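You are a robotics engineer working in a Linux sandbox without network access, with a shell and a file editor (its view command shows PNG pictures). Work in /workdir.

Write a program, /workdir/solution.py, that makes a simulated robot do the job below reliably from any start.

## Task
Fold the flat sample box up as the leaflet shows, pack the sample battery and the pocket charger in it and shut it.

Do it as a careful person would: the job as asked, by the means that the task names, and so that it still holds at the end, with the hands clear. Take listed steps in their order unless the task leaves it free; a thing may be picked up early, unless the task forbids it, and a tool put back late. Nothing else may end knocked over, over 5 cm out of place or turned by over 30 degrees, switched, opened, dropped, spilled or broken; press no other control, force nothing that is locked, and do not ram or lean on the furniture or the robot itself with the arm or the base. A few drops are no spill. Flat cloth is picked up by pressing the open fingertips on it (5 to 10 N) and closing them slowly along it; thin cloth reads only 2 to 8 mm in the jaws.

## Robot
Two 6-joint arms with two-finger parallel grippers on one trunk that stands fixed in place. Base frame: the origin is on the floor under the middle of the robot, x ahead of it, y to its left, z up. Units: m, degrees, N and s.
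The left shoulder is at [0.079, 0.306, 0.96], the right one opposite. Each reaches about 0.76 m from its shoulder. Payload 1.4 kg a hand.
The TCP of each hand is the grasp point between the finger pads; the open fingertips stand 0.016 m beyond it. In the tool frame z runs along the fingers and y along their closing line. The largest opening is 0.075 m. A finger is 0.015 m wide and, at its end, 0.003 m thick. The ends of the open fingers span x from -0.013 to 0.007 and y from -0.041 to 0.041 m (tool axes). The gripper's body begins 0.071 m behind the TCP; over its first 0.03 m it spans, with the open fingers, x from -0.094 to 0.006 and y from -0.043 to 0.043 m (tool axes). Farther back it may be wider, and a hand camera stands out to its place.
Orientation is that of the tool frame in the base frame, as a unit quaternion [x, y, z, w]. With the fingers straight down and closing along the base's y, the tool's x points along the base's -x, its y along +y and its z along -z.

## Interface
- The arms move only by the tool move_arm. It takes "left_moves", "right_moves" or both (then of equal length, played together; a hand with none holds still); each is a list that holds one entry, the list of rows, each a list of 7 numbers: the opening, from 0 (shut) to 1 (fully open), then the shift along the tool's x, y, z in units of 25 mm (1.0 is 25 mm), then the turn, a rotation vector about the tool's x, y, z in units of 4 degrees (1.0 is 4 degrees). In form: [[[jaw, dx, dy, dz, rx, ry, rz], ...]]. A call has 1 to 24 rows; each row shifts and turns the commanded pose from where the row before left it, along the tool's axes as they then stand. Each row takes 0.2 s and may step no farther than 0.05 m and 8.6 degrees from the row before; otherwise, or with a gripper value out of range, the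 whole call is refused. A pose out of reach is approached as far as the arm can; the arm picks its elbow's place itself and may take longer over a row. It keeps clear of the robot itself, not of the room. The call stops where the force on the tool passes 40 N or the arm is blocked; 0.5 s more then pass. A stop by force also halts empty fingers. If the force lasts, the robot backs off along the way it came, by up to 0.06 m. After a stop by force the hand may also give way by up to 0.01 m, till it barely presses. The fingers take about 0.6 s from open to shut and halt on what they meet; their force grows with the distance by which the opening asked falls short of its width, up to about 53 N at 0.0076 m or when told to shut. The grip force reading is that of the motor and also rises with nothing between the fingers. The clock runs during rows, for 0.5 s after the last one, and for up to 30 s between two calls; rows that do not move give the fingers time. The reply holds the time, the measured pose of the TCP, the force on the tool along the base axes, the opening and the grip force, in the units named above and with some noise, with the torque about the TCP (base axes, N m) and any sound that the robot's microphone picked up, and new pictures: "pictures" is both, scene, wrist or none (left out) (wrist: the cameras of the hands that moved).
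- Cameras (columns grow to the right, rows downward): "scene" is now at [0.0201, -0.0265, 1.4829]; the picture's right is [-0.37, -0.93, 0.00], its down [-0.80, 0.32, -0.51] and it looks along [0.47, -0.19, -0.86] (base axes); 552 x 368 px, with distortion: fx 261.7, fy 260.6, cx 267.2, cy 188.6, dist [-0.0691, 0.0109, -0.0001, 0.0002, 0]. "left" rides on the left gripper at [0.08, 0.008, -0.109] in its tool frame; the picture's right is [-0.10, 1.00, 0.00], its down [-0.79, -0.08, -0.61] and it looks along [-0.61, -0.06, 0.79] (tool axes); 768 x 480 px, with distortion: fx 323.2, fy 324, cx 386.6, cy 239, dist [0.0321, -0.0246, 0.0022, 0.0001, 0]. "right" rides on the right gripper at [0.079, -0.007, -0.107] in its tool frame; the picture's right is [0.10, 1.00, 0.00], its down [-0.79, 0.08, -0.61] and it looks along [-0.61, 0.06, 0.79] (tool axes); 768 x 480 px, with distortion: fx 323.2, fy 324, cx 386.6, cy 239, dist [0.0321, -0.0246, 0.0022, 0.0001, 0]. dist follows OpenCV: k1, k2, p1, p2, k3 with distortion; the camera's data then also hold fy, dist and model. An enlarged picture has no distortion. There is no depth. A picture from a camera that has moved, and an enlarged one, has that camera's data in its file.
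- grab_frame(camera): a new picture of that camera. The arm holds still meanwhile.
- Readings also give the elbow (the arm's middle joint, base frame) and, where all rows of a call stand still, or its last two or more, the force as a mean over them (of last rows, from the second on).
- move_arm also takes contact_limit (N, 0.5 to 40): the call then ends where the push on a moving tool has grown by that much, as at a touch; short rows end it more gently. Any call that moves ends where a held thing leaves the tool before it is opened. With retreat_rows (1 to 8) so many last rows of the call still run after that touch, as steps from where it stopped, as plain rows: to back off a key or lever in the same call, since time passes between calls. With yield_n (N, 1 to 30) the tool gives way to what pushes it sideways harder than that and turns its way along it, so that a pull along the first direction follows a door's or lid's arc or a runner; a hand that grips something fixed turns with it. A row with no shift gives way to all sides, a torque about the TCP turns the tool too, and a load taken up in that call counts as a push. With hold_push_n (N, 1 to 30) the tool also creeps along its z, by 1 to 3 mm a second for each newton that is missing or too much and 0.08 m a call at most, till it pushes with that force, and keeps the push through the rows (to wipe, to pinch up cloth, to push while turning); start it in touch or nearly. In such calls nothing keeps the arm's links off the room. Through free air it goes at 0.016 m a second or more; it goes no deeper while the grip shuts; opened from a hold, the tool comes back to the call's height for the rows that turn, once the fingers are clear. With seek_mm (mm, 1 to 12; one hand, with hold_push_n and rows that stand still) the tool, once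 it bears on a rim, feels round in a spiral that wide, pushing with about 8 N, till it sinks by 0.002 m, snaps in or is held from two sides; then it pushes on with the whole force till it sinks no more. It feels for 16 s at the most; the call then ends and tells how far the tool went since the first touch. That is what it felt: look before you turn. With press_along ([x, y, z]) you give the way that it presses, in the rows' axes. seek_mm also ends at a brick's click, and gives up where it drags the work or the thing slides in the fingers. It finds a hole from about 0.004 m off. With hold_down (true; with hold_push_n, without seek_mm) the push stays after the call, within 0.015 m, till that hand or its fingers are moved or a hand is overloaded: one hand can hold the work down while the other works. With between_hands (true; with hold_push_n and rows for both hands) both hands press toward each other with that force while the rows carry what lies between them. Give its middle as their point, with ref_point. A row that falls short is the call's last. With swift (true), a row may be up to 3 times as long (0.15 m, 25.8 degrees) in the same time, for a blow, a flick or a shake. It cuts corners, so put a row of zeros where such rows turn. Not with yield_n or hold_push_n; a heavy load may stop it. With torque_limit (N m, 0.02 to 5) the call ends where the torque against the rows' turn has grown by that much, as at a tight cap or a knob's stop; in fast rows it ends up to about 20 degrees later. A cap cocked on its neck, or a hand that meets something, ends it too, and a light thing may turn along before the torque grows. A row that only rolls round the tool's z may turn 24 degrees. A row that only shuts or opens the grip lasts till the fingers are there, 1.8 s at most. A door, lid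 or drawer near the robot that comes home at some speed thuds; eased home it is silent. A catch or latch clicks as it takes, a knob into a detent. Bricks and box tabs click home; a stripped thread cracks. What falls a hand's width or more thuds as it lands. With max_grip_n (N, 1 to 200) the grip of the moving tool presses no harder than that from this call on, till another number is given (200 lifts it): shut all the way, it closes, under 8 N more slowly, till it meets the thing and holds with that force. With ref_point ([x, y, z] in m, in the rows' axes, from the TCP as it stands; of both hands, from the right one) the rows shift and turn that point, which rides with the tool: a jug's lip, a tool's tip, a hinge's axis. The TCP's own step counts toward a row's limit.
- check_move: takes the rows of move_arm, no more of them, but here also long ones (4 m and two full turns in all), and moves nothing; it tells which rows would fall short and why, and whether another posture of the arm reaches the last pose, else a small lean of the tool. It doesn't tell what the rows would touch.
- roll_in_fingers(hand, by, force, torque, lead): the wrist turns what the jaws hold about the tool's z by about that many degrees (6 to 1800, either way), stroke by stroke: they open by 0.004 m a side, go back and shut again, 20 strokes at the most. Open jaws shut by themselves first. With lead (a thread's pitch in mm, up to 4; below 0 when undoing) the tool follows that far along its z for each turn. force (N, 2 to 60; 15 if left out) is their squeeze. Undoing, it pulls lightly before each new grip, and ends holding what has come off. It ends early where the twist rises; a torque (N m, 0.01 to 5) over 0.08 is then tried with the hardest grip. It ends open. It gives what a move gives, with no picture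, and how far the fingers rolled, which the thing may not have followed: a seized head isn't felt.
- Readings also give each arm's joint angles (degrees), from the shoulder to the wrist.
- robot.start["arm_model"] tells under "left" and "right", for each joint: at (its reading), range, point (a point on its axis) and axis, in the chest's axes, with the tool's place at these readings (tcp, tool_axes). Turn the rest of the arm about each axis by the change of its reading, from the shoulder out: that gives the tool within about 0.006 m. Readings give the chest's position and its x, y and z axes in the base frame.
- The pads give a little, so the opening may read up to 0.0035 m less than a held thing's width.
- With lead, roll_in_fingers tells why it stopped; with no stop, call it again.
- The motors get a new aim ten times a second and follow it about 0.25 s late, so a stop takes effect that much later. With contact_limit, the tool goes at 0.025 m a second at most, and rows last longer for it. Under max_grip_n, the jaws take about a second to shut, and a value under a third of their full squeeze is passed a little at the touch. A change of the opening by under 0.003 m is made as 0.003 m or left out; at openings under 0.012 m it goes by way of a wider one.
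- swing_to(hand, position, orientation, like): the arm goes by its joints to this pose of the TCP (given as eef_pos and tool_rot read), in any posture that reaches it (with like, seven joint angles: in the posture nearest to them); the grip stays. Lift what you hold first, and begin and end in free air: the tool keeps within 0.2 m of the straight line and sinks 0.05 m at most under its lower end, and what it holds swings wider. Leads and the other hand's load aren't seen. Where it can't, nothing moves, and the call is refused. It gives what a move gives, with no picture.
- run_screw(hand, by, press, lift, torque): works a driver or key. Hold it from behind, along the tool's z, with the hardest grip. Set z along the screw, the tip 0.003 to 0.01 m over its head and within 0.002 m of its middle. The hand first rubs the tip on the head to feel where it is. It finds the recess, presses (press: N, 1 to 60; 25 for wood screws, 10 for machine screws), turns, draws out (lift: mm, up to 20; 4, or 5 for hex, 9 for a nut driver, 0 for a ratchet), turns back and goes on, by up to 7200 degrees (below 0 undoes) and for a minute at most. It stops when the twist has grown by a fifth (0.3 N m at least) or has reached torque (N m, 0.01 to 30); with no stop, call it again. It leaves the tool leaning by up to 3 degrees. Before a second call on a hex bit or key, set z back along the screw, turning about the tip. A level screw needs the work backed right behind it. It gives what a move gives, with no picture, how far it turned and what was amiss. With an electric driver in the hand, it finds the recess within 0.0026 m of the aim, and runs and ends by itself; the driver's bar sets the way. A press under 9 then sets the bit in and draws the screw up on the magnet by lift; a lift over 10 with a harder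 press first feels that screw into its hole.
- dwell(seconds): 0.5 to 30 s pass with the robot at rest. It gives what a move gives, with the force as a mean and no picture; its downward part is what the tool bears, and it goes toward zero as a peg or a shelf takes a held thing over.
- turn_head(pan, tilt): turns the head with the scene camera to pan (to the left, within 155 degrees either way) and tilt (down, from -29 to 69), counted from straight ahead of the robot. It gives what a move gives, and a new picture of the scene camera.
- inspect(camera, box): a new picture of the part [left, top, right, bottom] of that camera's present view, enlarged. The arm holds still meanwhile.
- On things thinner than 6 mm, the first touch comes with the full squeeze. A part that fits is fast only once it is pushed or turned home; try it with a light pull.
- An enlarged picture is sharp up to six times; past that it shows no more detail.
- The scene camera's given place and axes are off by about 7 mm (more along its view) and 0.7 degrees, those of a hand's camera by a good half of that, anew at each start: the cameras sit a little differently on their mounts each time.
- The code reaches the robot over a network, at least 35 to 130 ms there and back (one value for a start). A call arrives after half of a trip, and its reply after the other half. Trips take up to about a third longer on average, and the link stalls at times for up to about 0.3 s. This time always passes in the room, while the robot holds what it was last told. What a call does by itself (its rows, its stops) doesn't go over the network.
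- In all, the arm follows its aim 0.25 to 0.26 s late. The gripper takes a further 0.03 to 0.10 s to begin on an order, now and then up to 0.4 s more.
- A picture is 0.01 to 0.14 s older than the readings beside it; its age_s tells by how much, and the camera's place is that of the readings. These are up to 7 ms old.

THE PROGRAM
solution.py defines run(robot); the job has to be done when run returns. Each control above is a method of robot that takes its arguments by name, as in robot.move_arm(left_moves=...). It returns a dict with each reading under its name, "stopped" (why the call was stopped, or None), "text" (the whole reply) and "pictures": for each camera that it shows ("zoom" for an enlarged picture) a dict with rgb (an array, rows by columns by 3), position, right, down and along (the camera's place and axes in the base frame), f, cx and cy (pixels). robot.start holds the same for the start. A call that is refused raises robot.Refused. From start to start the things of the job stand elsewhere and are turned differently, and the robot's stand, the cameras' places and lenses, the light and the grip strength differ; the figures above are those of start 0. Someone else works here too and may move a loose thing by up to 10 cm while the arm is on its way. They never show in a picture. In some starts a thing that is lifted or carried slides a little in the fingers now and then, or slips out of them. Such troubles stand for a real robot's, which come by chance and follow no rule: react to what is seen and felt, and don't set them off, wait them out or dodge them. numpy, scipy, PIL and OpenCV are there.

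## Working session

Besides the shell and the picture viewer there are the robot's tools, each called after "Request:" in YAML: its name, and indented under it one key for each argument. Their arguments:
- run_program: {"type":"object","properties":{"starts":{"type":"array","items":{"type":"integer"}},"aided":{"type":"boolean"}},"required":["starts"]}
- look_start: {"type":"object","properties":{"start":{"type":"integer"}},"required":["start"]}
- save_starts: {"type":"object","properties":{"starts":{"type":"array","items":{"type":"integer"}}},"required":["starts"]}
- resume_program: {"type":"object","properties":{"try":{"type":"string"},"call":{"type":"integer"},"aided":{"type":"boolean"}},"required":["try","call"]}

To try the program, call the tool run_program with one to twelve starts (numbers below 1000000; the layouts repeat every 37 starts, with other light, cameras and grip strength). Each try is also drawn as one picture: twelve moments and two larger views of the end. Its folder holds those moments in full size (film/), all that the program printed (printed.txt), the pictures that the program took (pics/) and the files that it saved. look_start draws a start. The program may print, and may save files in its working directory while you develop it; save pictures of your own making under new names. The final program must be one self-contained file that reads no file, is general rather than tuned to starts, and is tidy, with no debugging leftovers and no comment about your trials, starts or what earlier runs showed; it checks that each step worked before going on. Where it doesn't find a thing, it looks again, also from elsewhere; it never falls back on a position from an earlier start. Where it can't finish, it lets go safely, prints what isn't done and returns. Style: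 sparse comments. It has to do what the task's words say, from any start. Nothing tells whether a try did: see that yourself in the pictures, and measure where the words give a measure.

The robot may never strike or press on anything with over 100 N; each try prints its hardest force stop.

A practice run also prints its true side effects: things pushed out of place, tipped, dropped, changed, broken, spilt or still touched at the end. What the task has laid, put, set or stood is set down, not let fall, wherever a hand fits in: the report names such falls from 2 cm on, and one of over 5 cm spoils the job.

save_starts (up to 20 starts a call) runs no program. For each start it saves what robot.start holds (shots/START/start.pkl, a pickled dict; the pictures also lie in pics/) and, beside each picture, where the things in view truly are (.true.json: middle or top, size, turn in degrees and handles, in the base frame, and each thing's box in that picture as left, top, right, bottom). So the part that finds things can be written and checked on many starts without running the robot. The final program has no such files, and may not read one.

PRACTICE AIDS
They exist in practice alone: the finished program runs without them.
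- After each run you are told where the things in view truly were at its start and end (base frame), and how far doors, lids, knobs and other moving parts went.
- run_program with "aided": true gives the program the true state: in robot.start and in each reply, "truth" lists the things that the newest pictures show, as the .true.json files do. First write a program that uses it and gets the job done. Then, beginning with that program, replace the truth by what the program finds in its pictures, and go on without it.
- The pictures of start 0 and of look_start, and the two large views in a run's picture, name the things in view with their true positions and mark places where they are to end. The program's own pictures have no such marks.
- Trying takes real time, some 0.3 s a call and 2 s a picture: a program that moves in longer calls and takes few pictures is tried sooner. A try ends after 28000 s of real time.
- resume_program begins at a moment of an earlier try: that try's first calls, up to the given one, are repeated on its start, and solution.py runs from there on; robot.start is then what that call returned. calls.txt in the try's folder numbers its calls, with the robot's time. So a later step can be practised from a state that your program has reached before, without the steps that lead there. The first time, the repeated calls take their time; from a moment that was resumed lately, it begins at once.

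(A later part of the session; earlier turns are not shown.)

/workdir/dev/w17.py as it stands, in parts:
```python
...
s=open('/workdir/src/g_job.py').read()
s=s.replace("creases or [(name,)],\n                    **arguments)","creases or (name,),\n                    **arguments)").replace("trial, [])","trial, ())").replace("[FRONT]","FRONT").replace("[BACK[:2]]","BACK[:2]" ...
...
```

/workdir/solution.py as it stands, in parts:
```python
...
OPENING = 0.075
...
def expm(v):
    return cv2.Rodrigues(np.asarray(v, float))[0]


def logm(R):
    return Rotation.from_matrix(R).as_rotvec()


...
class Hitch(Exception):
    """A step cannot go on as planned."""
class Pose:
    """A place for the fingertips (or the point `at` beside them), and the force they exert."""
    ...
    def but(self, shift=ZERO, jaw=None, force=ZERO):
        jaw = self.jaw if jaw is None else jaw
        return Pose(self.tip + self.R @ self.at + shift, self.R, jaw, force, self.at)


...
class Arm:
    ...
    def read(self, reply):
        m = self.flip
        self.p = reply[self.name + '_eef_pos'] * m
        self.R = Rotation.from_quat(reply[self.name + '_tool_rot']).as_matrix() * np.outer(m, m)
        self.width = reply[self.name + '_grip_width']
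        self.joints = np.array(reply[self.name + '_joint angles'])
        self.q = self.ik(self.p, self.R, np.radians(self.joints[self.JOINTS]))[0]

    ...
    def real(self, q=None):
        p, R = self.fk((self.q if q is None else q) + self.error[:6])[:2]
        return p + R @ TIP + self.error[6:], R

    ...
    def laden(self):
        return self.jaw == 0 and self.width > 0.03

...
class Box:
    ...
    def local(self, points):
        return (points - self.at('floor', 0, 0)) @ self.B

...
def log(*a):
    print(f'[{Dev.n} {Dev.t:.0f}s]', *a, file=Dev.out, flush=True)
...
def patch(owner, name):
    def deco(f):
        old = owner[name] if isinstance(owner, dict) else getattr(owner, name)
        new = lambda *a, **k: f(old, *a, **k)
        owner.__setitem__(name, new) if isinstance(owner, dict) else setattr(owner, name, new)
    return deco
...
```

```bash
cd /workdir; cat > dev/inject.py <<'E'
import sys as _sys
class Inj: r = np.random.default_rng(); drops = {'battery': 2, 'charger': 2}; stage = None; rate = 0.0; item = None; left = 4
def cut(arm, way, u):
    pts = [Pose(*arm.real(arm.aim))] + way
    d = np.cumsum([0] + [np.linalg.norm(b.tip - a.tip) + .05 * np.linalg.norm(logm(a.R.T @ b.R)) + 1e-4 for a, b in zip(pts, pts[1:])])
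    k = int(np.searchsorted(d, u * d[-1])); a, b = pts[k - 1], pts[k]; f = (u * d[-1] - d[k - 1]) / (d[k] - d[k - 1])
    return way[:k - 1] + [Pose(a.tip + f * (b.tip - a.tip), a.R @ expm(f * logm(a.R.T @ b.R)), 0)]
@patch(globals(), 'carry_in')
def _(old, cell, item):
    Inj.item = item.name; Inj.stage = Inj.r.choice(3, p=(.1, .2, .7)) if Inj.drops[item.name] else None
    old(cell, item)
@patch(Rig, 'go')
def _(old, s, ways, **k):
    names = [f.name for f in traceback.extract_stack()]
    if 'let_go' in names or 'act' not in names: return old(s, ways, **k)
    arm = next(iter(ways))
    if arm.laden() and Inj.stage is not None:
        Inj.stage -= 1
        if Inj.stage < 0:
            Inj.stage = None; Inj.drops[Inj.item] -= 1
            way = cut(arm, ways[arm], Inj.r.uniform(.05, 1)); old(s, {arm: way}, **k)
            old(s, {arm: [way[-1].but(jaw=arm.width / OPENING + .12)] * 3}); log('DROP', Inj.item, s.box.local(arm.real()[0]))
            raise Hitch('injected drop')
    elif Inj.left and 'carry_in' not in names and 'travel' not in names and Inj.r.random() < Inj.rate:
        Inj.left -= 1; n = max(map(len, ways.values())); i = int(Inj.r.integers(1, n + 1))
        old(s, {a: w[:i] for a, w in ways.items()}, **k); log('ABORT', i, n)
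        raise Hitch('injected abort')
    old(s, ways, **k)
E
./build "$(cat dev/inject.py)
Inj.rate=0.025*(Inj.r.random()<.5)"; python3 -c "import ast;ast.parse(open('solution.py').read())"
```

```text
(no output)
```

Request:
run_program:
  starts: [150,152,153,155,157,159,161,162,165,166,169,173]
  aided: true

```text
start 150: the program ran to its end; ended at 1243 s after 556 calls; force stops 0; side effects: none; picture: runs/086_start150/film.png
truly, at the start (base frame, m): flat sample box middle [0.42, 0.002, 0.741], turned -169.0 degrees; sample battery middle [0.42, 0.459, 0.748], turned -46.0 degrees; flat sample box inside top [0.42, 0.001, 0.743], turned -169.0 degrees; pocket charger middle [0.31, -0.4, 0.749], turned -129.0 degrees; flat sample box right lid wing middle [0.356, -0.204, 0.741], turned to 0.0 degrees (shut 90.0, open 0.0); flat sample box lid flap middle [0.473, -0.264, 0.741], turned to -0.0 degrees (shut 90.0, open 0.0); flat sample box lid middle [0.456, -0.18, 0.741], turned to -0.0 degrees (shut 90.0, open 0.0); flat sample box right back ear middle [0.325, -0.111, 0.741], turned to 0.0 degrees (shut 90.0, open 0.0); flat sample box inner wall middle [0.388, 0.159, 0.741], turned to -0.0 degrees (shut 90.0, open 0.0)
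truly, at the end (base frame, m): flat sample box middle [0.403, 0.045, 0.741], turned 180.0 degrees; sample battery middle [0.368, 0.04, 0.751], turned 179.0 degrees; flat sample box wall top middle [0.403, 0.108, 0.8], turned to 83.7 degrees (shut 90.0, open 0.0)
truly, parts that move: flat sample box right lid wing turns from 90 (shut) to 0 (open) degrees: 0 at the start, 0 to 151.1 on the way, 89.1 at the end; flat sample box lid flap turns from 90 (shut) to 0 (open) degrees: -0 at the start, -16.8 to 114.4 on the way, 85.8 at the end; flat sample box lid turns from 90 (shut) to 0 (open) degrees: -0 at the start, -0 to 92.9 on the way, 92.9 at the end; flat sample box right back ear turns from 90 (shut) to 0 (open) degrees: 0 at the start, -4.2 to 151.1 on the way, 89.4 at the end; flat sample box inner wall turns from 90 (shut) to 0 (open) degrees: -0 at the start, -0 to 99.3 on the way, 96.7 at the end; flat sample box front wall turns from 90 (shut) to 0 (open) degrees: -0 at the start, -0 to 91.6 on the way, 89.6 at the end; flat sample box wall top turns from 90 (shut) to 0 (open) degrees: -0 at the start, -0.1 to 97.3 on the way, 83.7 at the end; flat sample box right front ear turns from 90 (shut) to 0 (open) degrees: -0 at the start, -4.2 to 150.3 on the way, 89.6 at the end
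Hitch: injected drop
Hitch: injected drop
Hitch: injected drop
Hitch: injected drop
The box is folded, packed and shut.
END box 0.403 -0.045 0 err(2,-4,0.2) S+~90 S-~90 FE+~90 FE-=90 fr~90 top=84 in~98 BE+~82 BE-~93 bk~87 lid~93 flap~75 W+~88 W-~92 556 calls

start 152: the program ran to its end; ended at 1393 s after 685 calls; force stops 0; side effects: none; picture: runs/086_start152/film.png
truly, at the start (base frame, m): flat sample box middle [0.418, -0.02, 0.741], turned 13.0 degrees; sample battery middle [0.515, 0.367, 0.748], turned -46.0 degrees; flat sample box inside top [0.418, -0.018, 0.743], turned 13.0 degrees; pocket charger middle [0.6, -0.266, 0.749], turned 122.0 degrees; flat sample box left lid wing middle [0.273, 0.14, 0.741], turned to 0.0 degrees (shut 90.0, open 0.0); flat sample box lid middle [0.374, 0.161, 0.741], turned to -0.0 degrees (shut 90.0, open 0.0); flat sample box left back ear middle [0.284, 0.043, 0.741], turned to 0.0 degrees (shut 90.0, open 0.0); flat sample box lid flap middle [0.354, 0.245, 0.741], turned to -0.0 degrees (shut 90.0, open 0.0); flat sample box back wall middle [0.396, 0.073, 0.741], turned to -0.0 degrees (shut 90.0, open 0.0); flat sample box right lid wing middle [0.474, 0.188, 0.741], turned to 0.0 degrees (shut 90.0, open 0.0); flat sample box left side middle [0.305, -0.047, 0.741], turned to -0.0 degrees (shut 90.0, open 0.0); flat sample box right back ear middle [0.509, 0.097, 0.741], turned to 0.0 degrees (shut 90.0, open 0.0); flat sample box right side middle [0.53, 0.007, 0.741], turned to -0.0 degrees (shut 90.0, open 0.0); flat sample box left front ear middle [0.327, -0.137, 0.741], turned to -0.0 degrees (shut 90.0, open 0.0); flat sample box front wall middle [0.44, -0.113, 0.741],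 turned to -0.0 degrees (shut 90.0, open 0.0); flat sample box inner wall middle [0.455, -0.176, 0.741], turned to -0.0 degrees (shut 90.0, open 0.0)
truly, at the end (base frame, m): flat sample box middle [0.402, -0.055, 0.741], turned 12.0 degrees; sample battery middle [0.367, -0.059, 0.751], turned 12.0 degrees; flat sample box inside top [0.401, -0.053, 0.743], turned 12.0 degrees; pocket charger middle [0.489, -0.21, 0.749], turned -144.0 degrees; flat sample box lid flap middle [0.356, 0.151, 0.866], turned to 62.6 degrees (shut 90.0, open 0.0); flat sample box lid middle [0.366, 0.109, 0.804], turned to 14.5 degrees (shut 90.0, open 0.0); flat sample box left front ear middle [0.359, -0.129, 0.771], turned to 89.6 degrees (shut 90.0, open 0.0); flat sample box left lid wing middle [0.288, 0.08, 0.823], turned to 89.5 degrees (shut 90.0, open 0.0); flat sample box right lid wing middle [0.448, 0.116, 0.823], turned to 89.9 degrees (shut 90.0, open 0.0); flat sample box wall top middle [0.415, -0.117, 0.8], turned to 80.2 degrees (shut 90.0, open 0.0)
truly, parts that move: flat sample box left lid wing turns from 90 (shut) to 0 (open) degrees: 0 at the start, 0 to 150.5 on the way, 89.5 at the end; flat sample box lid turns from 90 (shut) to 0 (open) degrees: -0 at the start, -0.1 to 32.6 on the way, 14.5 at the end; flat sample box left back ear turns from 90 (shut) to 0 (open) degrees: 0 at the start, -10.5 to 150.8 on the way, 88.3 at the end; flat sample box lid flap turns from 90 (shut) to 0 (open) degrees: -0 at the start, -15.1 to 106.8 on the way, 62.6 at the end; flat sample box back wall turns from 90 (shut) to 0 (open) degrees: -0 at the start, -0.9 to 75.9 on the way, 24.3 at the end; flat sample box right lid wing turns from 90 (shut) to 0 (open) degrees: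 0 at the start, 0 to 151.2 on the way, 89.9 at the end; flat sample box left side turns from 90 (shut) to 0 (open) degrees: -0 at the start, -0 to 139.8 on the way, 89.2 at the end; flat sample box right back ear turns from 90 (shut) to 0 (open) degrees: 0 at the start, -3 to 149 on the way, 88.4 at the end
Hitch: injected abort
Hitch: injected abort
Hitch: injected drop
Hitch: injected drop
Hitch: injected drop
Hitch: injected drop
Hitch: the charger is not to be seen
Hitch: the charger is not to be seen
Hitch: the charger is not to be seen
Not done: packing the charger, tucking the flap in, shutting the lid.
END box 0.402 -0.055 12 err(-1,8,0.1) S+~90 S-~90 FE+~90 FE-=90 fr~90 top=80 in~98 BE+~92 BE-~85 bk~25 lid=14 flap=63 W+=90 W-=90 685 calls

start 153: the program ran to its end; ended at 1254 s after 556 calls; force stops 0; side effects: none; picture: runs/086_start153/film.png
truly, at the start (base frame, m): flat sample box middle [0.386, -0.048, 0.741], turned 0.0 degrees; sample battery middle [0.291, 0.3, 0.748], turned 130.0 degrees; flat sample box inside top [0.386, -0.047, 0.743], turned 0.0 degrees; pocket charger middle [0.467, -0.303, 0.749], turned -81.0 degrees; flat sample box inner wall middle [0.386, -0.208, 0.741], turned to -0.0 degrees (shut 90.0, open 0.0); flat sample box wall top middle [0.386, -0.177, 0.741], turned to -0.0 degrees (shut 90.0, open 0.0); flat sample box back wall middle [0.386, 0.047, 0.741], turned to -0.0 degrees (shut 90.0, open 0.0); flat sample box front wall middle [0.386, -0.144, 0.741], turned to -0.0 degrees (shut 90.0, open 0.0); flat sample box left lid wing middle [0.282, 0.141, 0.741], turned to 0.0 degrees (shut 90.0, open 0.0); flat sample box left back ear middle [0.27, 0.044, 0.741], turned to 0.0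 degrees (shut 90.0, open 0.0); flat sample box lid middle [0.386, 0.138, 0.741], turned to -0.0 degrees (shut 90.0, open 0.0); flat sample box left front ear middle [0.271, -0.141, 0.741], turned to -0.0 degrees (shut 90.0, open 0.0); flat sample box left side middle [0.27, -0.049, 0.741], turned to -0.0 degrees (shut 90.0, open 0.0); flat sample box lid flap middle [0.386, 0.224, 0.741], turned to -0.0 degrees (shut 90.0, open 0.0); flat sample box right lid wing middle [0.489, 0.141, 0.741], turned to 0.0 degrees (shut 90.0, open 0.0); flat sample box right front ear middle [0.502, -0.141, 0.741], turned to -0.0 degrees (shut 90.0, open 0.0)
truly, at the end (base frame, m): flat sample box middle [0.413, -0.06, 0.741], turned -1.0 degrees; sample battery middle [0.377, -0.054, 0.751], turned -1.0 degrees; pocket charger middle [0.448, -0.057, 0.752], turned -1.0 degrees; flat sample box wall top middle [0.411, -0.124, 0.8], turned to 81.8 degrees (shut 90.0, open 0.0)
truly, parts that move: flat sample box inner wall turns from 90 (shut) to 0 (open) degrees: -0 at the start, -0 to 98.5 on the way, 97.4 at the end; flat sample box wall top turns from 90 (shut) to 0 (open) degrees: -0 at the start, -0.1 to 96.7 on the way, 81.8 at the end; flat sample box back wall turns from 90 (shut) to 0 (open) degrees: -0 at the start, -0.1 to 90.4 on the way, 87.8 at the end; flat sample box front wall turns from 90 (shut) to 0 (open) degrees: -0 at the start, -0 to 90.8 on the way, 89.6 at the end; flat sample box left lid wing turns from 90 (shut) to 0 (open) degrees: 0 at the start, 0 to 150.5 on the way, 89.1 at the end; flat sample box left back ear turns from 90 (shut) to 0 (open) degrees: 0 at the start, -8.3 to 151.1 on the way, 89.4 at the end; flat sample box lid turns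 from 90 (shut) to 0 (open) degrees: -0 at the start, -0 to 92.8 on the way, 92.8 at the end; flat sample box left front ear turns from 90 (shut) to 0 (open) degrees: -0 at the start, -8.3 to 151.4 on the way, 89.6 at the end
Hitch: injected drop
Hitch: injected drop
Hitch: injected drop
Hitch: injected drop
The box is folded, packed and shut.
END box 0.413 -0.060 -1 err(-9,12,-0.7) S+~90 S-~90 FE+~90 FE-=90 fr~90 top=82 in~98 BE+~92 BE-~93 bk~90 lid~91 flap~64 W+~89 W-~90 556 calls

start 155: the program ran to its end; ended at 1334 s after 588 calls; force stops 0; side effects: none; picture: runs/086_start155/film.png
truly, at the start (base frame, m): flat sample box middle [0.476, -0.158, 0.741], turned 18.0 degrees; sample battery middle [0.533, 0.313, 0.748], turned 27.0 degrees; flat sample box inside top [0.476, -0.157, 0.743], turned 18.0 degrees; pocket charger middle [0.429, -0.445, 0.749], turned -9.0 degrees; flat sample box left side middle [0.366, -0.194, 0.741], turned to -0.0 degrees (shut 90.0, open 0.0); flat sample box left back ear middle [0.338, -0.105, 0.741], turned to 0.0 degrees (shut 90.0, open 0.0); flat sample box left front ear middle [0.395, -0.282, 0.741], turned to -0.0 degrees (shut 90.0, open 0.0); flat sample box left lid wing middle [0.32, -0.01, 0.741], turned to 0.0 degrees (shut 90.0, open 0.0); flat sample box back wall middle [0.447, -0.067, 0.741], turned to -0.0 degrees (shut 90.0, open 0.0); flat sample box front wall middle [0.506, -0.249, 0.741], turned to -0.0 degrees (shut 90.0, open 0.0); flat sample box lid middle [0.419, 0.019, 0.741], turned to -0.0 degrees (shut 90.0, open 0.0); flat sample box wall top middle [0.516, -0.28, 0.741], turned to -0.0 degrees (shut 90.0, open 0.0); flat sample box lid flap middle [0.393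, 0.101, 0.741], turned to -0.0 degrees (shut 90.0, open 0.0); flat sample box inner wall middle [0.525, -0.311, 0.741], turned to -0.0 degrees (shut 90.0, open 0.0); flat sample box right side middle [0.586, -0.123, 0.741], turned to -0.0 degrees (shut 90.0, open 0.0); flat sample box right back ear middle [0.558, -0.035, 0.741], turned to 0.0 degrees (shut 90.0, open 0.0)
truly, at the end (base frame, m): flat sample box middle [0.395, -0.045, 0.741], turned 0.0 degrees; sample battery middle [0.357, -0.044, 0.751], turned -1.0 degrees; pocket charger middle [0.431, -0.035, 0.752], turned 1.0 degrees; flat sample box wall top middle [0.395, -0.108, 0.8], turned to 84.0 degrees (shut 90.0, open 0.0); flat sample box front wall middle [0.395, -0.111, 0.771], turned to 89.5 degrees (shut 90.0, open 0.0)
truly, parts that move: flat sample box left side turns from 90 (shut) to 0 (open) degrees: -0 at the start, -0 to 135.5 on the way, 89.4 at the end; flat sample box left back ear turns from 90 (shut) to 0 (open) degrees: 0 at the start, -3.6 to 151.8 on the way, 89.4 at the end; flat sample box left front ear turns from 90 (shut) to 0 (open) degrees: -0 at the start, -3.7 to 149.8 on the way, 89.6 at the end; flat sample box left lid wing turns from 90 (shut) to 0 (open) degrees: 0 at the start, 0 to 149.8 on the way, 88.8 at the end; flat sample box back wall turns from 90 (shut) to 0 (open) degrees: -0 at the start, -0.2 to 90.4 on the way, 87.9 at the end; flat sample box front wall turns from 90 (shut) to 0 (open) degrees: -0 at the start, -0 to 90.8 on the way, 89.5 at the end; flat sample box lid turns from 90 (shut) to 0 (open) degrees: -0 at the start, -0 to 92.8 on the way, 92.8 at the end; flat sample box wall top turns from 90 (shut) to 0 (open) degrees: -0 at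 the start, -0.1 to 96.9 on the way, 84 at the end
Hitch: injected drop
Hitch: injected drop
Hitch: stopped in row 2 (right hand): the held thing left the tool; the commanded pose is now the measured one
Hitch: injected drop
Hitch: injected drop
The box is folded, packed and shut.
END box 0.395 -0.045 0 err(8,-3,-0.8) S+~90 S-~90 FE+~90 FE-=90 fr=90 top=84 in~98 BE+~92 BE-~92 bk~91 lid~90 flap~64 W+~92 W-~90 588 calls

start 157: the program ran to its end; ended at 1419 s after 614 calls; force stops 0; side effects: none; picture: runs/086_start157/film.png
truly, at the start (base frame, m): flat sample box middle [0.43, 0.001, 0.741], turned 123.0 degrees; sample battery middle [0.462, 0.294, 0.748], turned -111.0 degrees; flat sample box inside top [0.429, 0.0, 0.743], turned 123.0 degrees; pocket charger middle [0.545, -0.33, 0.749], turned -55.0 degrees; flat sample box right side middle [0.367, 0.098, 0.741], turned to 0.0 degrees (shut 90.0, open 0.0); flat sample box right back ear middle [0.289, 0.047, 0.741], turned to 0.0 degrees (shut 90.0, open 0.0); flat sample box right front ear middle [0.444, 0.148, 0.741], turned to -0.0 degrees (shut 90.0, open 0.0); flat sample box back wall middle [0.35, -0.051, 0.741], turned to -0.0 degrees (shut 90.0, open 0.0); flat sample box right lid wing middle [0.215, -0.016, 0.741], turned to 0.0 degrees (shut 90.0, open 0.0); flat sample box front wall middle [0.51, 0.053, 0.741], turned to -0.0 degrees (shut 90.0, open 0.0); flat sample box lid middle [0.274, -0.101, 0.741], turned to -0.0 degrees (shut 90.0, open 0.0); flat sample box wall top middle [0.537, 0.071, 0.741], turned to -0.0 degrees (shut 90.0, open 0.0); flat sample box inner wall middle [0.564, 0.088, 0.741], turned to -0.0 degrees (shut 90.0, open 0.0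); flat sample box left side middle [0.493, -0.096, 0.741], turned to -0.0 degrees (shut 90.0, open 0.0); flat sample box left back ear middle [0.415, -0.146, 0.741], turned to 0.0 degrees (shut 90.0, open 0.0); flat sample box lid flap middle [0.202, -0.148, 0.741], turned to -0.0 degrees (shut 90.0, open 0.0)
truly, at the end (base frame, m): flat sample box middle [0.401, 0.034, 0.741], turned 179.0 degrees; sample battery middle [0.363, 0.026, 0.751], turned 179.0 degrees; flat sample box wall top middle [0.402, 0.097, 0.8], turned to 83.9 degrees (shut 90.0, open 0.0)
truly, parts that move: flat sample box right side turns from 90 (shut) to 0 (open) degrees: 0 at the start, 0 to 135.4 on the way, 89.8 at the end; flat sample box right back ear turns from 90 (shut) to 0 (open) degrees: 0 at the start, -3.4 to 150.5 on the way, 89.4 at the end; flat sample box right front ear turns from 90 (shut) to 0 (open) degrees: -0 at the start, -3.4 to 151.2 on the way, 89.6 at the end; flat sample box back wall turns from 90 (shut) to 0 (open) degrees: -0 at the start, -0.1 to 90.4 on the way, 87.9 at the end; flat sample box right lid wing turns from 90 (shut) to 0 (open) degrees: 0 at the start, 0 to 151.3 on the way, 89.5 at the end; flat sample box front wall turns from 90 (shut) to 0 (open) degrees: -0 at the start, -0 to 91 on the way, 89.6 at the end; flat sample box lid turns from 90 (shut) to 0 (open) degrees: -0 at the start, -0 to 92.9 on the way, 92.9 at the end; flat sample box wall top turns from 90 (shut) to 0 (open) degrees: -0 at the start, -0.1 to 97 on the way, 83.9 at the end
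Hitch: injected drop
Hitch: injected drop
Hitch: stopped in row 2 (right hand): the held thing left the tool; the commanded pose is now the measured one
Hitch: injected drop
Hitch: injected drop
The box is folded, packed and shut.
END box 0.401 -0.034 1 err(-1,-10,-1.0) S+~90 S-~90 FE+~90 FE-=90 fr~90 top=84 in~98 BE+~90 BE-~93 bk~88 lid~93 flap~75 W+~90 W-~89 614 calls

start 159: the program ran to its end; ended at 1418 s after 630 calls; force stops 0; side effects: none; picture: runs/086_start159/film.png
truly, at the start (base frame, m): flat sample box middle [0.477, -0.061, 0.741], turned -6.0 degrees; sample battery middle [0.59, 0.262, 0.748], turned 86.0 degrees; flat sample box inside top [0.477, -0.059, 0.743], turned -6.0 degrees; pocket charger middle [0.574, -0.478, 0.749], turned 84.0 degrees; flat sample box lid flap middle [0.504, 0.21, 0.741], turned to -0.0 degrees (shut 90.0, open 0.0); flat sample box left lid wing middle [0.393, 0.138, 0.741], turned to 0.0 degrees (shut 90.0, open 0.0); flat sample box inner wall middle [0.461, -0.22, 0.741], turned to -0.0 degrees (shut 90.0, open 0.0); flat sample box lid middle [0.495, 0.124, 0.741], turned to -0.0 degrees (shut 90.0, open 0.0); flat sample box left front ear middle [0.352, -0.142, 0.741], turned to -0.0 degrees (shut 90.0, open 0.0); flat sample box wall top middle [0.464, -0.189, 0.741], turned to -0.0 degrees (shut 90.0, open 0.0)
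truly, at the end (base frame, m): flat sample box middle [0.462, -0.051, 0.741], turned -1.0 degrees; sample battery middle [0.429, -0.045, 0.751], turned 179.0 degrees; flat sample box inside top [0.462, -0.05, 0.743], turned -1.0 degrees
truly, parts that move: flat sample box lid flap turns from 90 (shut) to 0 (open) degrees: -0 at the start, -14.5 to 113 on the way, 87.5 at the end; flat sample box left lid wing turns from 90 (shut) to 0 (open) degrees: 0 at the start, 0 to 150.8 on the way, 89.4 at the end; flat sample box inner wall turns from 90 (shut) to 0 (open) degrees: -0 at the start, -0 to 96 on the way, 95.8 at the end; flat sample box lid turns from 90 (shut) to 0 (open) degrees: -0 at the start, -0 to 92 on the way, 92 at the end; flat sample box left front ear turns from 90 (shut) to 0 (open) degrees: -0 at the start, -7.6 to 150.7 on the way, 89.6 at the end; flat sample box wall top turns from 90 (shut) to 0 (open) degrees: -0 at the start, -0 to 96.5 on the way, 83.6 at the end; flat sample box left back ear turns from 90 (shut) to 0 (open) degrees: 0 at the start, -7.6 to 150.6 on the way, 89.5 at the end; flat sample box back wall turns from 90 (shut) to 0 (open) degrees: -0 at the start, -0.8 to 90.4 on the way, 87.8 at the end
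Hitch: injected drop
Hitch: injected drop
Hitch: injected drop
Hitch: injected drop
The box is folded, packed and shut.
END box 0.462 -0.051 -1 err(1,8,-0.1) S+~90 S-~90 FE+~90 FE-~90 fr~90 top~81 in~98 BE+~93 BE-~86 bk~90 lid~90 flap~66 W+~91 W-~89 630 calls

start 161: the program ran to its end; ended at 1328 s after 633 calls; force stops 0; side effects: none; picture: runs/086_start161/film.png
truly, at the start (base frame, m): flat sample box middle [0.362, -0.061, 0.741], turned 8.0 degrees; sample battery middle [0.445, 0.313, 0.748], turned -149.0 degrees; flat sample box inside top [0.362, -0.06, 0.743], turned 8.0 degrees; pocket charger middle [0.402, -0.354, 0.749], turned -152.0 degrees; flat sample box inner wall middle [0.386, -0.22, 0.741], turned to -0.0 degrees (shut 90.0, open 0.0); flat sample box wall top middle [0.381, -0.188, 0.741], turned to -0.0 degrees (shut 90.0, open 0.0); flat sample box left front ear middle [0.262, -0.17, 0.741], turned to -0.0 degrees (shut 90.0, open 0.0); flat sample box front wall middle [0.376, -0.156, 0.741], turned to -0.0 degrees (shut 90.0, open 0.0); flat sample box left side middle [0.248, -0.078, 0.741], turned to -0.0 degrees (shut 90.0, open 0.0); flat sample box right front ear middle [0.49, -0.136, 0.741], turned to -0.0 degrees (shut 90.0, open 0.0); flat sample box right side middle [0.477, -0.044, 0.741], turned to -0.0 degrees (shut 90.0, open 0.0); flat sample box lid flap middle [0.323, 0.208, 0.741], turned to -0.0 degrees (shut 90.0, open 0.0); flat sample box left back ear middle [0.235, 0.013, 0.741], turned to 0.0 degrees (shut 90.0, open 0.0); flat sample box back wall middle [0.349, 0.033, 0.741], turned to -0.0 degrees (shut 90.0, open 0.0); flat sample box right back ear middle [0.463, 0.047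, 0.741], turned to 0.0 degrees (shut 90.0, open 0.0); flat sample box right lid wing middle [0.437, 0.141, 0.741], turned to 0.0 degrees (shut 90.0, open 0.0)
truly, at the end (base frame, m): flat sample box middle [0.406, -0.057, 0.741], turned -1.0 degrees; sample battery middle [0.371, -0.048, 0.751], turned -1.0 degrees; flat sample box inside top [0.406, -0.055, 0.743], turned -1.0 degrees; flat sample box left front ear middle [0.348, -0.119, 0.771], turned to 89.6 degrees (shut 90.0, open 0.0); flat sample box wall top middle [0.406, -0.12, 0.8], turned to 84.2 degrees (shut 90.0, open 0.0)
truly, parts that move: flat sample box inner wall turns from 90 (shut) to 0 (open) degrees: -0 at the start, -0 to 108.1 on the way, 96 at the end; flat sample box wall top turns from 90 (shut) to 0 (open) degrees: -0 at the start, -0.1 to 96.7 on the way, 84.2 at the end; flat sample box left front ear turns from 90 (shut) to 0 (open) degrees: -0 at the start, -3.6 to 150.7 on the way, 89.6 at the end; flat sample box front wall turns from 90 (shut) to 0 (open) degrees: -0 at the start, -0 to 91.7 on the way, 89.6 at the end; flat sample box left side turns from 90 (shut) to 0 (open) degrees: -0 at the start, -0 to 135.6 on the way, 89.6 at the end; flat sample box right front ear turns from 90 (shut) to 0 (open) degrees: -0 at the start, -0 to 150 on the way, 89.6 at the end; flat sample box right side turns from 90 (shut) to 0 (open) degrees: -0 at the start, -0 to 126.1 on the way, 89.7 at the end; flat sample box lid flap turns from 90 (shut) to 0 (open) degrees: -0 at the start, -15.7 to 110.9 on the way, 86.8 at the end
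Hitch: injected abort
Hitch: injected abort
Hitch: injected abort
Hitch: injected abort
Hitch: injected drop
Hitch: the battery has moved
Hitch: the box has moved
Hitch: injected drop
Hitch: injected drop
Hitch: injected drop
The box is folded, packed and shut.
END box 0.406 -0.057 -1 err(-3,9,-0.3) S+~90 S-~90 FE+~90 FE-=90 fr~90 top=84 in~98 BE+~84 BE-~86 bk~87 lid~93 flap~76 W+~89 W-~93 633 calls

start 162: the program ran to its end; ended at 1261 s after 632 calls; force stops 0; side effects: none; picture: runs/086_start162/film.png
truly, at the start (base frame, m): flat sample box middle [0.519, -0.069, 0.741], turned 21.0 degrees; sample battery middle [0.531, 0.257, 0.748], turned -15.0 degrees; flat sample box inside top [0.518, -0.067, 0.743], turned 21.0 degrees; pocket charger middle [0.487, -0.346, 0.749], turned -147.0 degrees; flat sample box lid flap middle [0.421, 0.186, 0.741], turned to -0.0 degrees (shut 90.0, open 0.0); flat sample box left lid wing middle [0.354, 0.071, 0.741], turned to 0.0 degrees (shut 90.0, open 0.0); flat sample box left front ear middle [0.444, -0.196, 0.741], turned to -0.0 degrees (shut 90.0, open 0.0); flat sample box lid middle [0.452, 0.105, 0.741], turned to -0.0 degrees (shut 90.0, open 0.0); flat sample box right lid wing middle [0.547, 0.145, 0.741], turned to 0.0 degrees (shut 90.0, open 0.0)
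truly, at the end (base frame, m): flat sample box middle [0.401, -0.039, 0.741], turned -1.0 degrees; sample battery middle [0.349, -0.03, 0.768], turned 104.0 degrees; flat sample box inside top [0.401, -0.037, 0.743], turned -1.0 degrees; pocket charger middle [0.487, -0.346, 0.749], turned -147.0 degrees; flat sample box lid flap middle [0.403, 0.172, 0.866], turned to 61.0 degrees (shut 90.0, open 0.0); flat sample box left lid wing middle [0.321, 0.118, 0.821], turned to 90.2 degrees (shut 90.0, open 0.0); flat sample box lid middle [0.403, 0.129, 0.803], turned to 17.3 degrees (shut 90.0, open 0.0); flat sample box wall top middle [0.4, -0.103, 0.8], turned to 84.1 degrees (shut 90.0, open 0.0)
truly, parts that move: flat sample box lid flap turns from 90 (shut) to 0 (open) degrees: -0 at the start, -17.7 to 104.3 on the way, 61 at the end; flat sample box left lid wing turns from 90 (shut) to 0 (open) degrees: 0 at the start, 0 to 151.6 on the way, 90.2 at the end; flat sample box left front ear turns from 90 (shut) to 0 (open) degrees: -0 at the start, -7.1 to 150.9 on the way, 89.6 at the end; flat sample box lid turns from 90 (shut) to 0 (open) degrees: -0 at the start, -0 to 37.7 on the way, 17.3 at the end; flat sample box right lid wing turns from 90 (shut) to 0 (open) degrees: 0 at the start, 0 to 150.5 on the way, 89.5 at the end; flat sample box back wall turns from 90 (shut) to 0 (open) degrees: -0 at the start, -0.9 to 74.7 on the way, 22.2 at the end; flat sample box right back ear turns from 90 (shut) to 0 (open) degrees: 0 at the start, -2.7 to 148.8 on the way, 88.3 at the end; flat sample box left back ear turns from 90 (shut) to 0 (open) degrees: 0 at the start, -7.1 to 150.5 on the way, 89.5 at the end
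Hitch: injected abort
Hitch: injected drop
Hitch: injected drop
Hitch: the battery is not to be seen
Hitch: the battery is not to be seen
Hitch: the battery is not to be seen
Hitch: the battery is not to be seen
Not done: packing the battery, packing the charger, tucking the flap in, shutting the lid.
END box 0.401 -0.039 -1 err(1,-8,0.4) S+~90 S-~90 FE+~90 FE-=90 fr~90 top=84 in~98 BE+~92 BE-~92 bk~18 lid=17(est 27) flap=61(est 52) W+~89 W-=90 632 calls

start 165: the program ran to its end; ended at 1478 s after 650 calls; force stops 0; side effects: none; picture: runs/086_start165/film.png
truly, at the start (base frame, m): flat sample box middle [0.475, -0.108, 0.741], turned -2.0 degrees; sample battery middle [0.578, 0.344, 0.748], turned 70.0 degrees; flat sample box inside top [0.476, -0.106, 0.743], turned -2.0 degrees; pocket charger middle [0.712, -0.331, 0.749], turned -13.0 degrees; flat sample box left front ear middle [0.357, -0.197, 0.741], turned to -0.0 degrees (shut 90.0, open 0.0); flat sample box inner wall middle [0.47, -0.268, 0.741], turned to -0.0 degrees (shut 90.0, open 0.0); flat sample box lid flap middle [0.484, 0.164, 0.741], turned to -0.0 degrees (shut 90.0, open 0.0); flat sample box wall top middle [0.471, -0.236, 0.741], turned to -0.0 degrees (shut 90.0, open 0.0)
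truly, at the end (base frame, m): flat sample box middle [0.41, -0.049, 0.741], turned 10.0 degrees; sample battery middle [0.375, -0.046, 0.751], turned -169.0 degrees
truly, parts that move: flat sample box left front ear turns from 90 (shut) to 0 (open) degrees: -0 at the start, -8.7 to 150.8 on the way, 89.6 at the end; flat sample box inner wall turns from 90 (shut) to 0 (open) degrees: -0 at the start, -0 to 101.3 on the way, 94.9 at the end; flat sample box lid flap turns from 90 (shut) to 0 (open) degrees: -0 at the start, -16.6 to 114.8 on the way, 86.5 at the end; flat sample box wall top turns from 90 (shut) to 0 (open) degrees: -0 at the start, -0.1 to 96.7 on the way, 85.5 at the end; flat sample box front wall turns from 90 (shut) to 0 (open) degrees: -0 at the start, -0 to 90.8 on the way, 89.6 at the end; flat sample box lid turns from 90 (shut) to 0 (open) degrees: -0 at the start, -0.2 to 92.2 on the way, 92.1 at the end; flat sample box left lid wing turns from 90 (shut) to 0 (open) degrees: 0 at the start, 0 to 151.2 on the way, 89.5 at the end; flat sample box back wall turns from 90 (shut) to 0 (open) degrees: -0 at the start, -0.3 to 90.4 on the way, 87.8 at the end
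Hitch: injected abort
Hitch: injected abort
Hitch: injected abort
Hitch: injected drop
Hitch: injected abort
Hitch: injected drop
Hitch: injected drop
Hitch: injected drop
The box is folded, packed and shut.
END box 0.410 -0.049 10 err(10,6,0.0) S+~90 S-~90 FE+~90 FE-=90 fr~90 top~81 in~98 BE+~90 BE-~92 bk~88 lid~92 flap~75 W+~89 W-~90 650 calls

start 166: the program ran to its end; ended at 1458 s after 648 calls; force stops 0; side effects: none; picture: runs/086_start166/film.png
truly, at the start (base frame, m): flat sample box middle [0.35, -0.115, 0.741], turned 14.0 degrees; sample battery middle [0.406, 0.219, 0.748], turned 178.0 degrees; flat sample box inside top [0.35, -0.114, 0.743], turned 14.0 degrees; pocket charger middle [0.305, -0.402, 0.749], turned -52.0 degrees; flat sample box lid middle [0.305, 0.065, 0.741], turned to -0.0 degrees (shut 90.0, open 0.0); flat sample box left lid wing middle [0.204, 0.043, 0.741], turned to 0.0 degrees (shut 90.0, open 0.0); flat sample box back wall middle [0.327, -0.022, 0.741], turned to -0.0 degrees (shut 90.0, open 0.0); flat sample box lid flap middle [0.285, 0.149, 0.741], turned to -0.0 degrees (shut 90.0, open 0.0); flat sample box left back ear middle [0.216, -0.053, 0.741], turned to 0.0 degrees (shut 90.0, open 0.0); flat sample box right lid wing middle [0.405, 0.093, 0.741], turned to 0.0 degrees (shut 90.0, open 0.0); flat sample box right back ear middle [0.44, 0.002, 0.741], turned to 0.0 degrees (shut 90.0, open 0.0); flat sample box wall top middle [0.381, -0.24, 0.741], turned to -0.0 degrees (shut 90.0, open 0.0); flat sample box front wall middle [0.373, -0.208, 0.741], turned to -0.0 degrees (shut 90.0, open 0.0); flat sample box left front ear middle [0.261, -0.233, 0.741], turned to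 -0.0 degrees (shut 90.0, open 0.0); flat sample box inner wall middle [0.389, -0.271, 0.741], turned to -0.0 degrees (shut 90.0, open 0.0); flat sample box left side middle [0.238, -0.143, 0.741], turned to -0.0 degrees (shut 90.0, open 0.0)
truly, at the end (base frame, m): flat sample box middle [0.403, -0.055, 0.741], turned -1.0 degrees; sample battery middle [0.366, -0.049, 0.751], turned 179.0 degrees; flat sample box wall top middle [0.401, -0.118, 0.8], turned to 81.9 degrees (shut 90.0, open 0.0); flat sample box front wall middle [0.401, -0.121, 0.771], turned to 89.6 degrees (shut 90.0, open 0.0); flat sample box inner wall middle [0.402, -0.114, 0.772], turned to 97.3 degrees (shut 90.0, open 0.0)
truly, parts that move: flat sample box lid turns from 90 (shut) to 0 (open) degrees: -0 at the start, -0.4 to 95.1 on the way, 95.1 at the end; flat sample box left lid wing turns from 90 (shut) to 0 (open) degrees: 0 at the start, 0 to 150.5 on the way, 89.2 at the end; flat sample box back wall turns from 90 (shut) to 0 (open) degrees: -0 at the start, -1.9 to 90.4 on the way, 88 at the end; flat sample box lid flap turns from 90 (shut) to 0 (open) degrees: -0 at the start, -15.2 to 111.6 on the way, 84.7 at the end; flat sample box left back ear turns from 90 (shut) to 0 (open) degrees: 0 at the start, -4.7 to 151.1 on the way, 89.4 at the end; flat sample box right lid wing turns from 90 (shut) to 0 (open) degrees: 0 at the start, -0.1 to 151.1 on the way, 89.5 at the end; flat sample box right back ear turns from 90 (shut) to 0 (open) degrees: 0 at the start, -2.5 to 151.3 on the way, 89.4 at the end; flat sample box wall top turns from 90 (shut) to 0 (open) degrees: -0 at the start, -0.1 to 96.2 on the way, 81.9 at the end
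Hitch: injected abort
Hitch: injected abort
Hitch: injected abort
Hitch: injected abort
Hitch: injected drop
Hitch: injected drop
Hitch: injected drop
Hitch: injected drop
The box is folded, packed and shut.
END box 0.403 -0.055 -1 err(-15,3,-0.7) S+~90 S-~90 FE+~90 FE-=90 fr=90 top=82 in=97 BE+~92 BE-~92 bk~90 lid~91 flap~65 W+~89 W-~89 648 calls

start 169: the program ran to its end; ended at 1190 s after 621 calls; force stops 0; side effects: sb battery was dropped, not set down; sample battery was let fall 7 cm into its place; picture: runs/086_start169/film.png
truly, at the start (base frame, m): flat sample box middle [0.44, -0.18, 0.741], turned 22.0 degrees; sample battery middle [0.442, 0.374, 0.748], turned 180.0 degrees; flat sample box inside top [0.44, -0.178, 0.743], turned 22.0 degrees; pocket charger middle [0.528, -0.472, 0.749], turned -120.0 degrees; flat sample box left back ear middle [0.299, -0.136, 0.741], turned to 0.0 degrees (shut 90.0, open 0.0); flat sample box left side middle [0.333, -0.222, 0.741], turned to -0.0 degrees (shut 90.0, open 0.0); flat sample box left lid wing middle [0.275, -0.042, 0.741], turned to 0.0 degrees (shut 90.0, open 0.0); flat sample box back wall middle [0.405, -0.091, 0.741], turned to -0.0 degrees (shut 90.0, open 0.0); flat sample box left front ear middle [0.367, -0.308, 0.741], turned to -0.0 degrees (shut 90.0, open 0.0); flat sample box lid middle [0.372, -0.006, 0.741], turned to -0.0 degrees (shut 90.0, open 0.0); flat sample box front wall middle [0.475, -0.269, 0.741], turned to -0.0 degrees (shut 90.0, open 0.0); flat sample box wall top middle [0.487, -0.299, 0.741], turned to -0.0 degrees (shut 90.0, open 0.0); flat sample box lid flap middle [0.34, 0.073, 0.741], turned to -0.0 degrees (shut 90.0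, open 0.0); flat sample box inner wall middle [0.499, -0.329, 0.741], turned to -0.0 degrees (shut 90.0, open 0.0); flat sample box right back ear middle [0.514, -0.051, 0.741], turned to 0.0 degrees (shut 90.0, open 0.0); flat sample box right side middle [0.548, -0.137, 0.741], turned to -0.0 degrees (shut 90.0, open 0.0)
truly, at the end (base frame, m): flat sample box middle [0.42, -0.064, 0.741], turned -47.0 degrees; sample battery middle [0.397, -0.026, 0.751], turned 140.0 degrees; flat sample box inside top [0.421, -0.063, 0.743], turned -47.0 degrees; pocket charger middle [0.528, -0.472, 0.749], turned -120.0 degrees
truly, parts that move: flat sample box left back ear turns from 90 (shut) to 0 (open) degrees: 0 at the start, -4.6 to 150.7 on the way, 89.6 at the end; flat sample box left side turns from 90 (shut) to 0 (open) degrees: -0 at the start, -0 to 136.9 on the way, 89.7 at the end; flat sample box left lid wing turns from 90 (shut) to 0 (open) degrees: 0 at the start, 0 to 150.8 on the way, 89.8 at the end; flat sample box back wall turns from 90 (shut) to 0 (open) degrees: -0 at the start, -1.1 to 73.9 on the way, 15.9 at the end; flat sample box left front ear turns from 90 (shut) to 0 (open) degrees: -0 at the start, -4.6 to 150.7 on the way, 89.6 at the end; flat sample box lid turns from 90 (shut) to 0 (open) degrees: -0 at the start, -0 to 42.4 on the way, 19.6 at the end; flat sample box front wall turns from 90 (shut) to 0 (open) degrees: -0 at the start, -0 to 91.4 on the way, 89.5 at the end; flat sample box wall top turns from 90 (shut) to 0 (open) degrees: -0 at the start, -0.1 to 97.1 on the way, 84.7 at the end
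Hitch: injected abort
Hitch: injected abort
Hitch: injected abort
Hitch: injected abort
Hitch: injected drop
Hitch: injected drop
Hitch: the battery is not to be seen
Hitch: the battery is not to be seen
Hitch: the battery is not to be seen
Hitch: the battery is not to be seen
Not done: packing the battery, packing the charger, tucking the flap in, shutting the lid.
END box 0.420 -0.064 -47 err(-14,17,-0.1) S+~90 S-~90 FE+~90 FE-~90 fr~90 top~81 in~98 BE+~85 BE-~85 bk~13 lid~27 flap~56 W+~90 W-~90 621 calls

start 173: the program ran to its end; ended at 1543 s after 684 calls; force stops 0; side effects: none; picture: runs/086_start173/film.png
truly, at the start (base frame, m): flat sample box middle [0.482, -0.063, 0.741], turned 22.0 degrees; sample battery middle [0.45, 0.291, 0.748], turned 78.0 degrees; flat sample box inside top [0.481, -0.061, 0.743], turned 22.0 degrees; pocket charger middle [0.489, -0.418, 0.749], turned 24.0 degrees; flat sample box left front ear middle [0.41, -0.192, 0.741], turned to -0.0 degrees (shut 90.0, open 0.0); flat sample box left side middle [0.375, -0.107, 0.741], turned to -0.0 degrees (shut 90.0, open 0.0); flat sample box left lid wing middle [0.314, 0.073, 0.741], turned to 0.0 degrees (shut 90.0, open 0.0); flat sample box left back ear middle [0.34, -0.021, 0.741], turned to 0.0 degrees (shut 90.0, open 0.0); flat sample box front wall middle [0.518, -0.152, 0.741], turned to -0.0 degrees (shut 90.0, open 0.0); flat sample box wall top middle [0.531, -0.182, 0.741], turned to -0.0 degrees (shut 90.0, open 0.0); flat sample box inner wall middle [0.543, -0.211, 0.741], turned to -0.0 degrees (shut 90.0, open 0.0); flat sample box lid middle [0.411, 0.109, 0.741], turned to -0.0 degrees (shut 90.0, open 0.0); flat sample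 box lid flap middle [0.379, 0.189, 0.741], turned to -0.0 degrees (shut 90.0, open 0.0); flat sample box back wall middle [0.446, 0.026, 0.741], turned to -0.0 degrees (shut 90.0, open 0.0); flat sample box right front ear middle [0.624, -0.105, 0.741], turned to -0.0 degrees (shut 90.0, open 0.0); flat sample box right lid wing middle [0.506, 0.152, 0.741], turned to 0.0 degrees (shut 90.0, open 0.0)
truly, at the end (base frame, m): flat sample box middle [0.412, -0.054, 0.741], turned 0.0 degrees; sample battery middle [0.377, -0.042, 0.751], turned 180.0 degrees; flat sample box wall top middle [0.412, -0.117, 0.8], turned to 83.5 degrees (shut 90.0, open 0.0)
truly, parts that move: flat sample box left front ear turns from 90 (shut) to 0 (open) degrees: -0 at the start, -3.9 to 150.9 on the way, 89.6 at the end; flat sample box left side turns from 90 (shut) to 0 (open) degrees: -0 at the start, -0 to 136.1 on the way, 91.3 at the end; flat sample box left lid wing turns from 90 (shut) to 0 (open) degrees: 0 at the start, 0 to 150.8 on the way, 89.5 at the end; flat sample box left back ear turns from 90 (shut) to 0 (open) degrees: 0 at the start, -3.9 to 150.9 on the way, 89.6 at the end; flat sample box front wall turns from 90 (shut) to 0 (open) degrees: -0 at the start, -0 to 91.1 on the way, 89.6 at the end; flat sample box wall top turns from 90 (shut) to 0 (open) degrees: -0 at the start, -0.1 to 96.5 on the way, 83.5 at the end; flat sample box inner wall turns from 90 (shut) to 0 (open) degrees: -0 at the start, -0 to 96.5 on the way, 95.8 at the end; flat sample box lid turns from 90 (shut) to 0 (open) degrees: -0 at the start, -0 to 92.8 on the way, 92.8 at the end
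Hitch: injected abort
Hitch: injected abort
Hitch: injected abort
Hitch: injected drop
Hitch: injected drop
Hitch: injected drop
Hitch: injected drop
Hitch: injected abort
The box is folded, packed and shut.
END box 0.412 -0.054 0 err(4,3,0.2) S+~90 S-~90 FE+~90 FE-=90 fr~90 top=84 in~98 BE+~92 BE-~84 bk~90 lid~92 flap~64 W+~89 W-~89 684 calls
```

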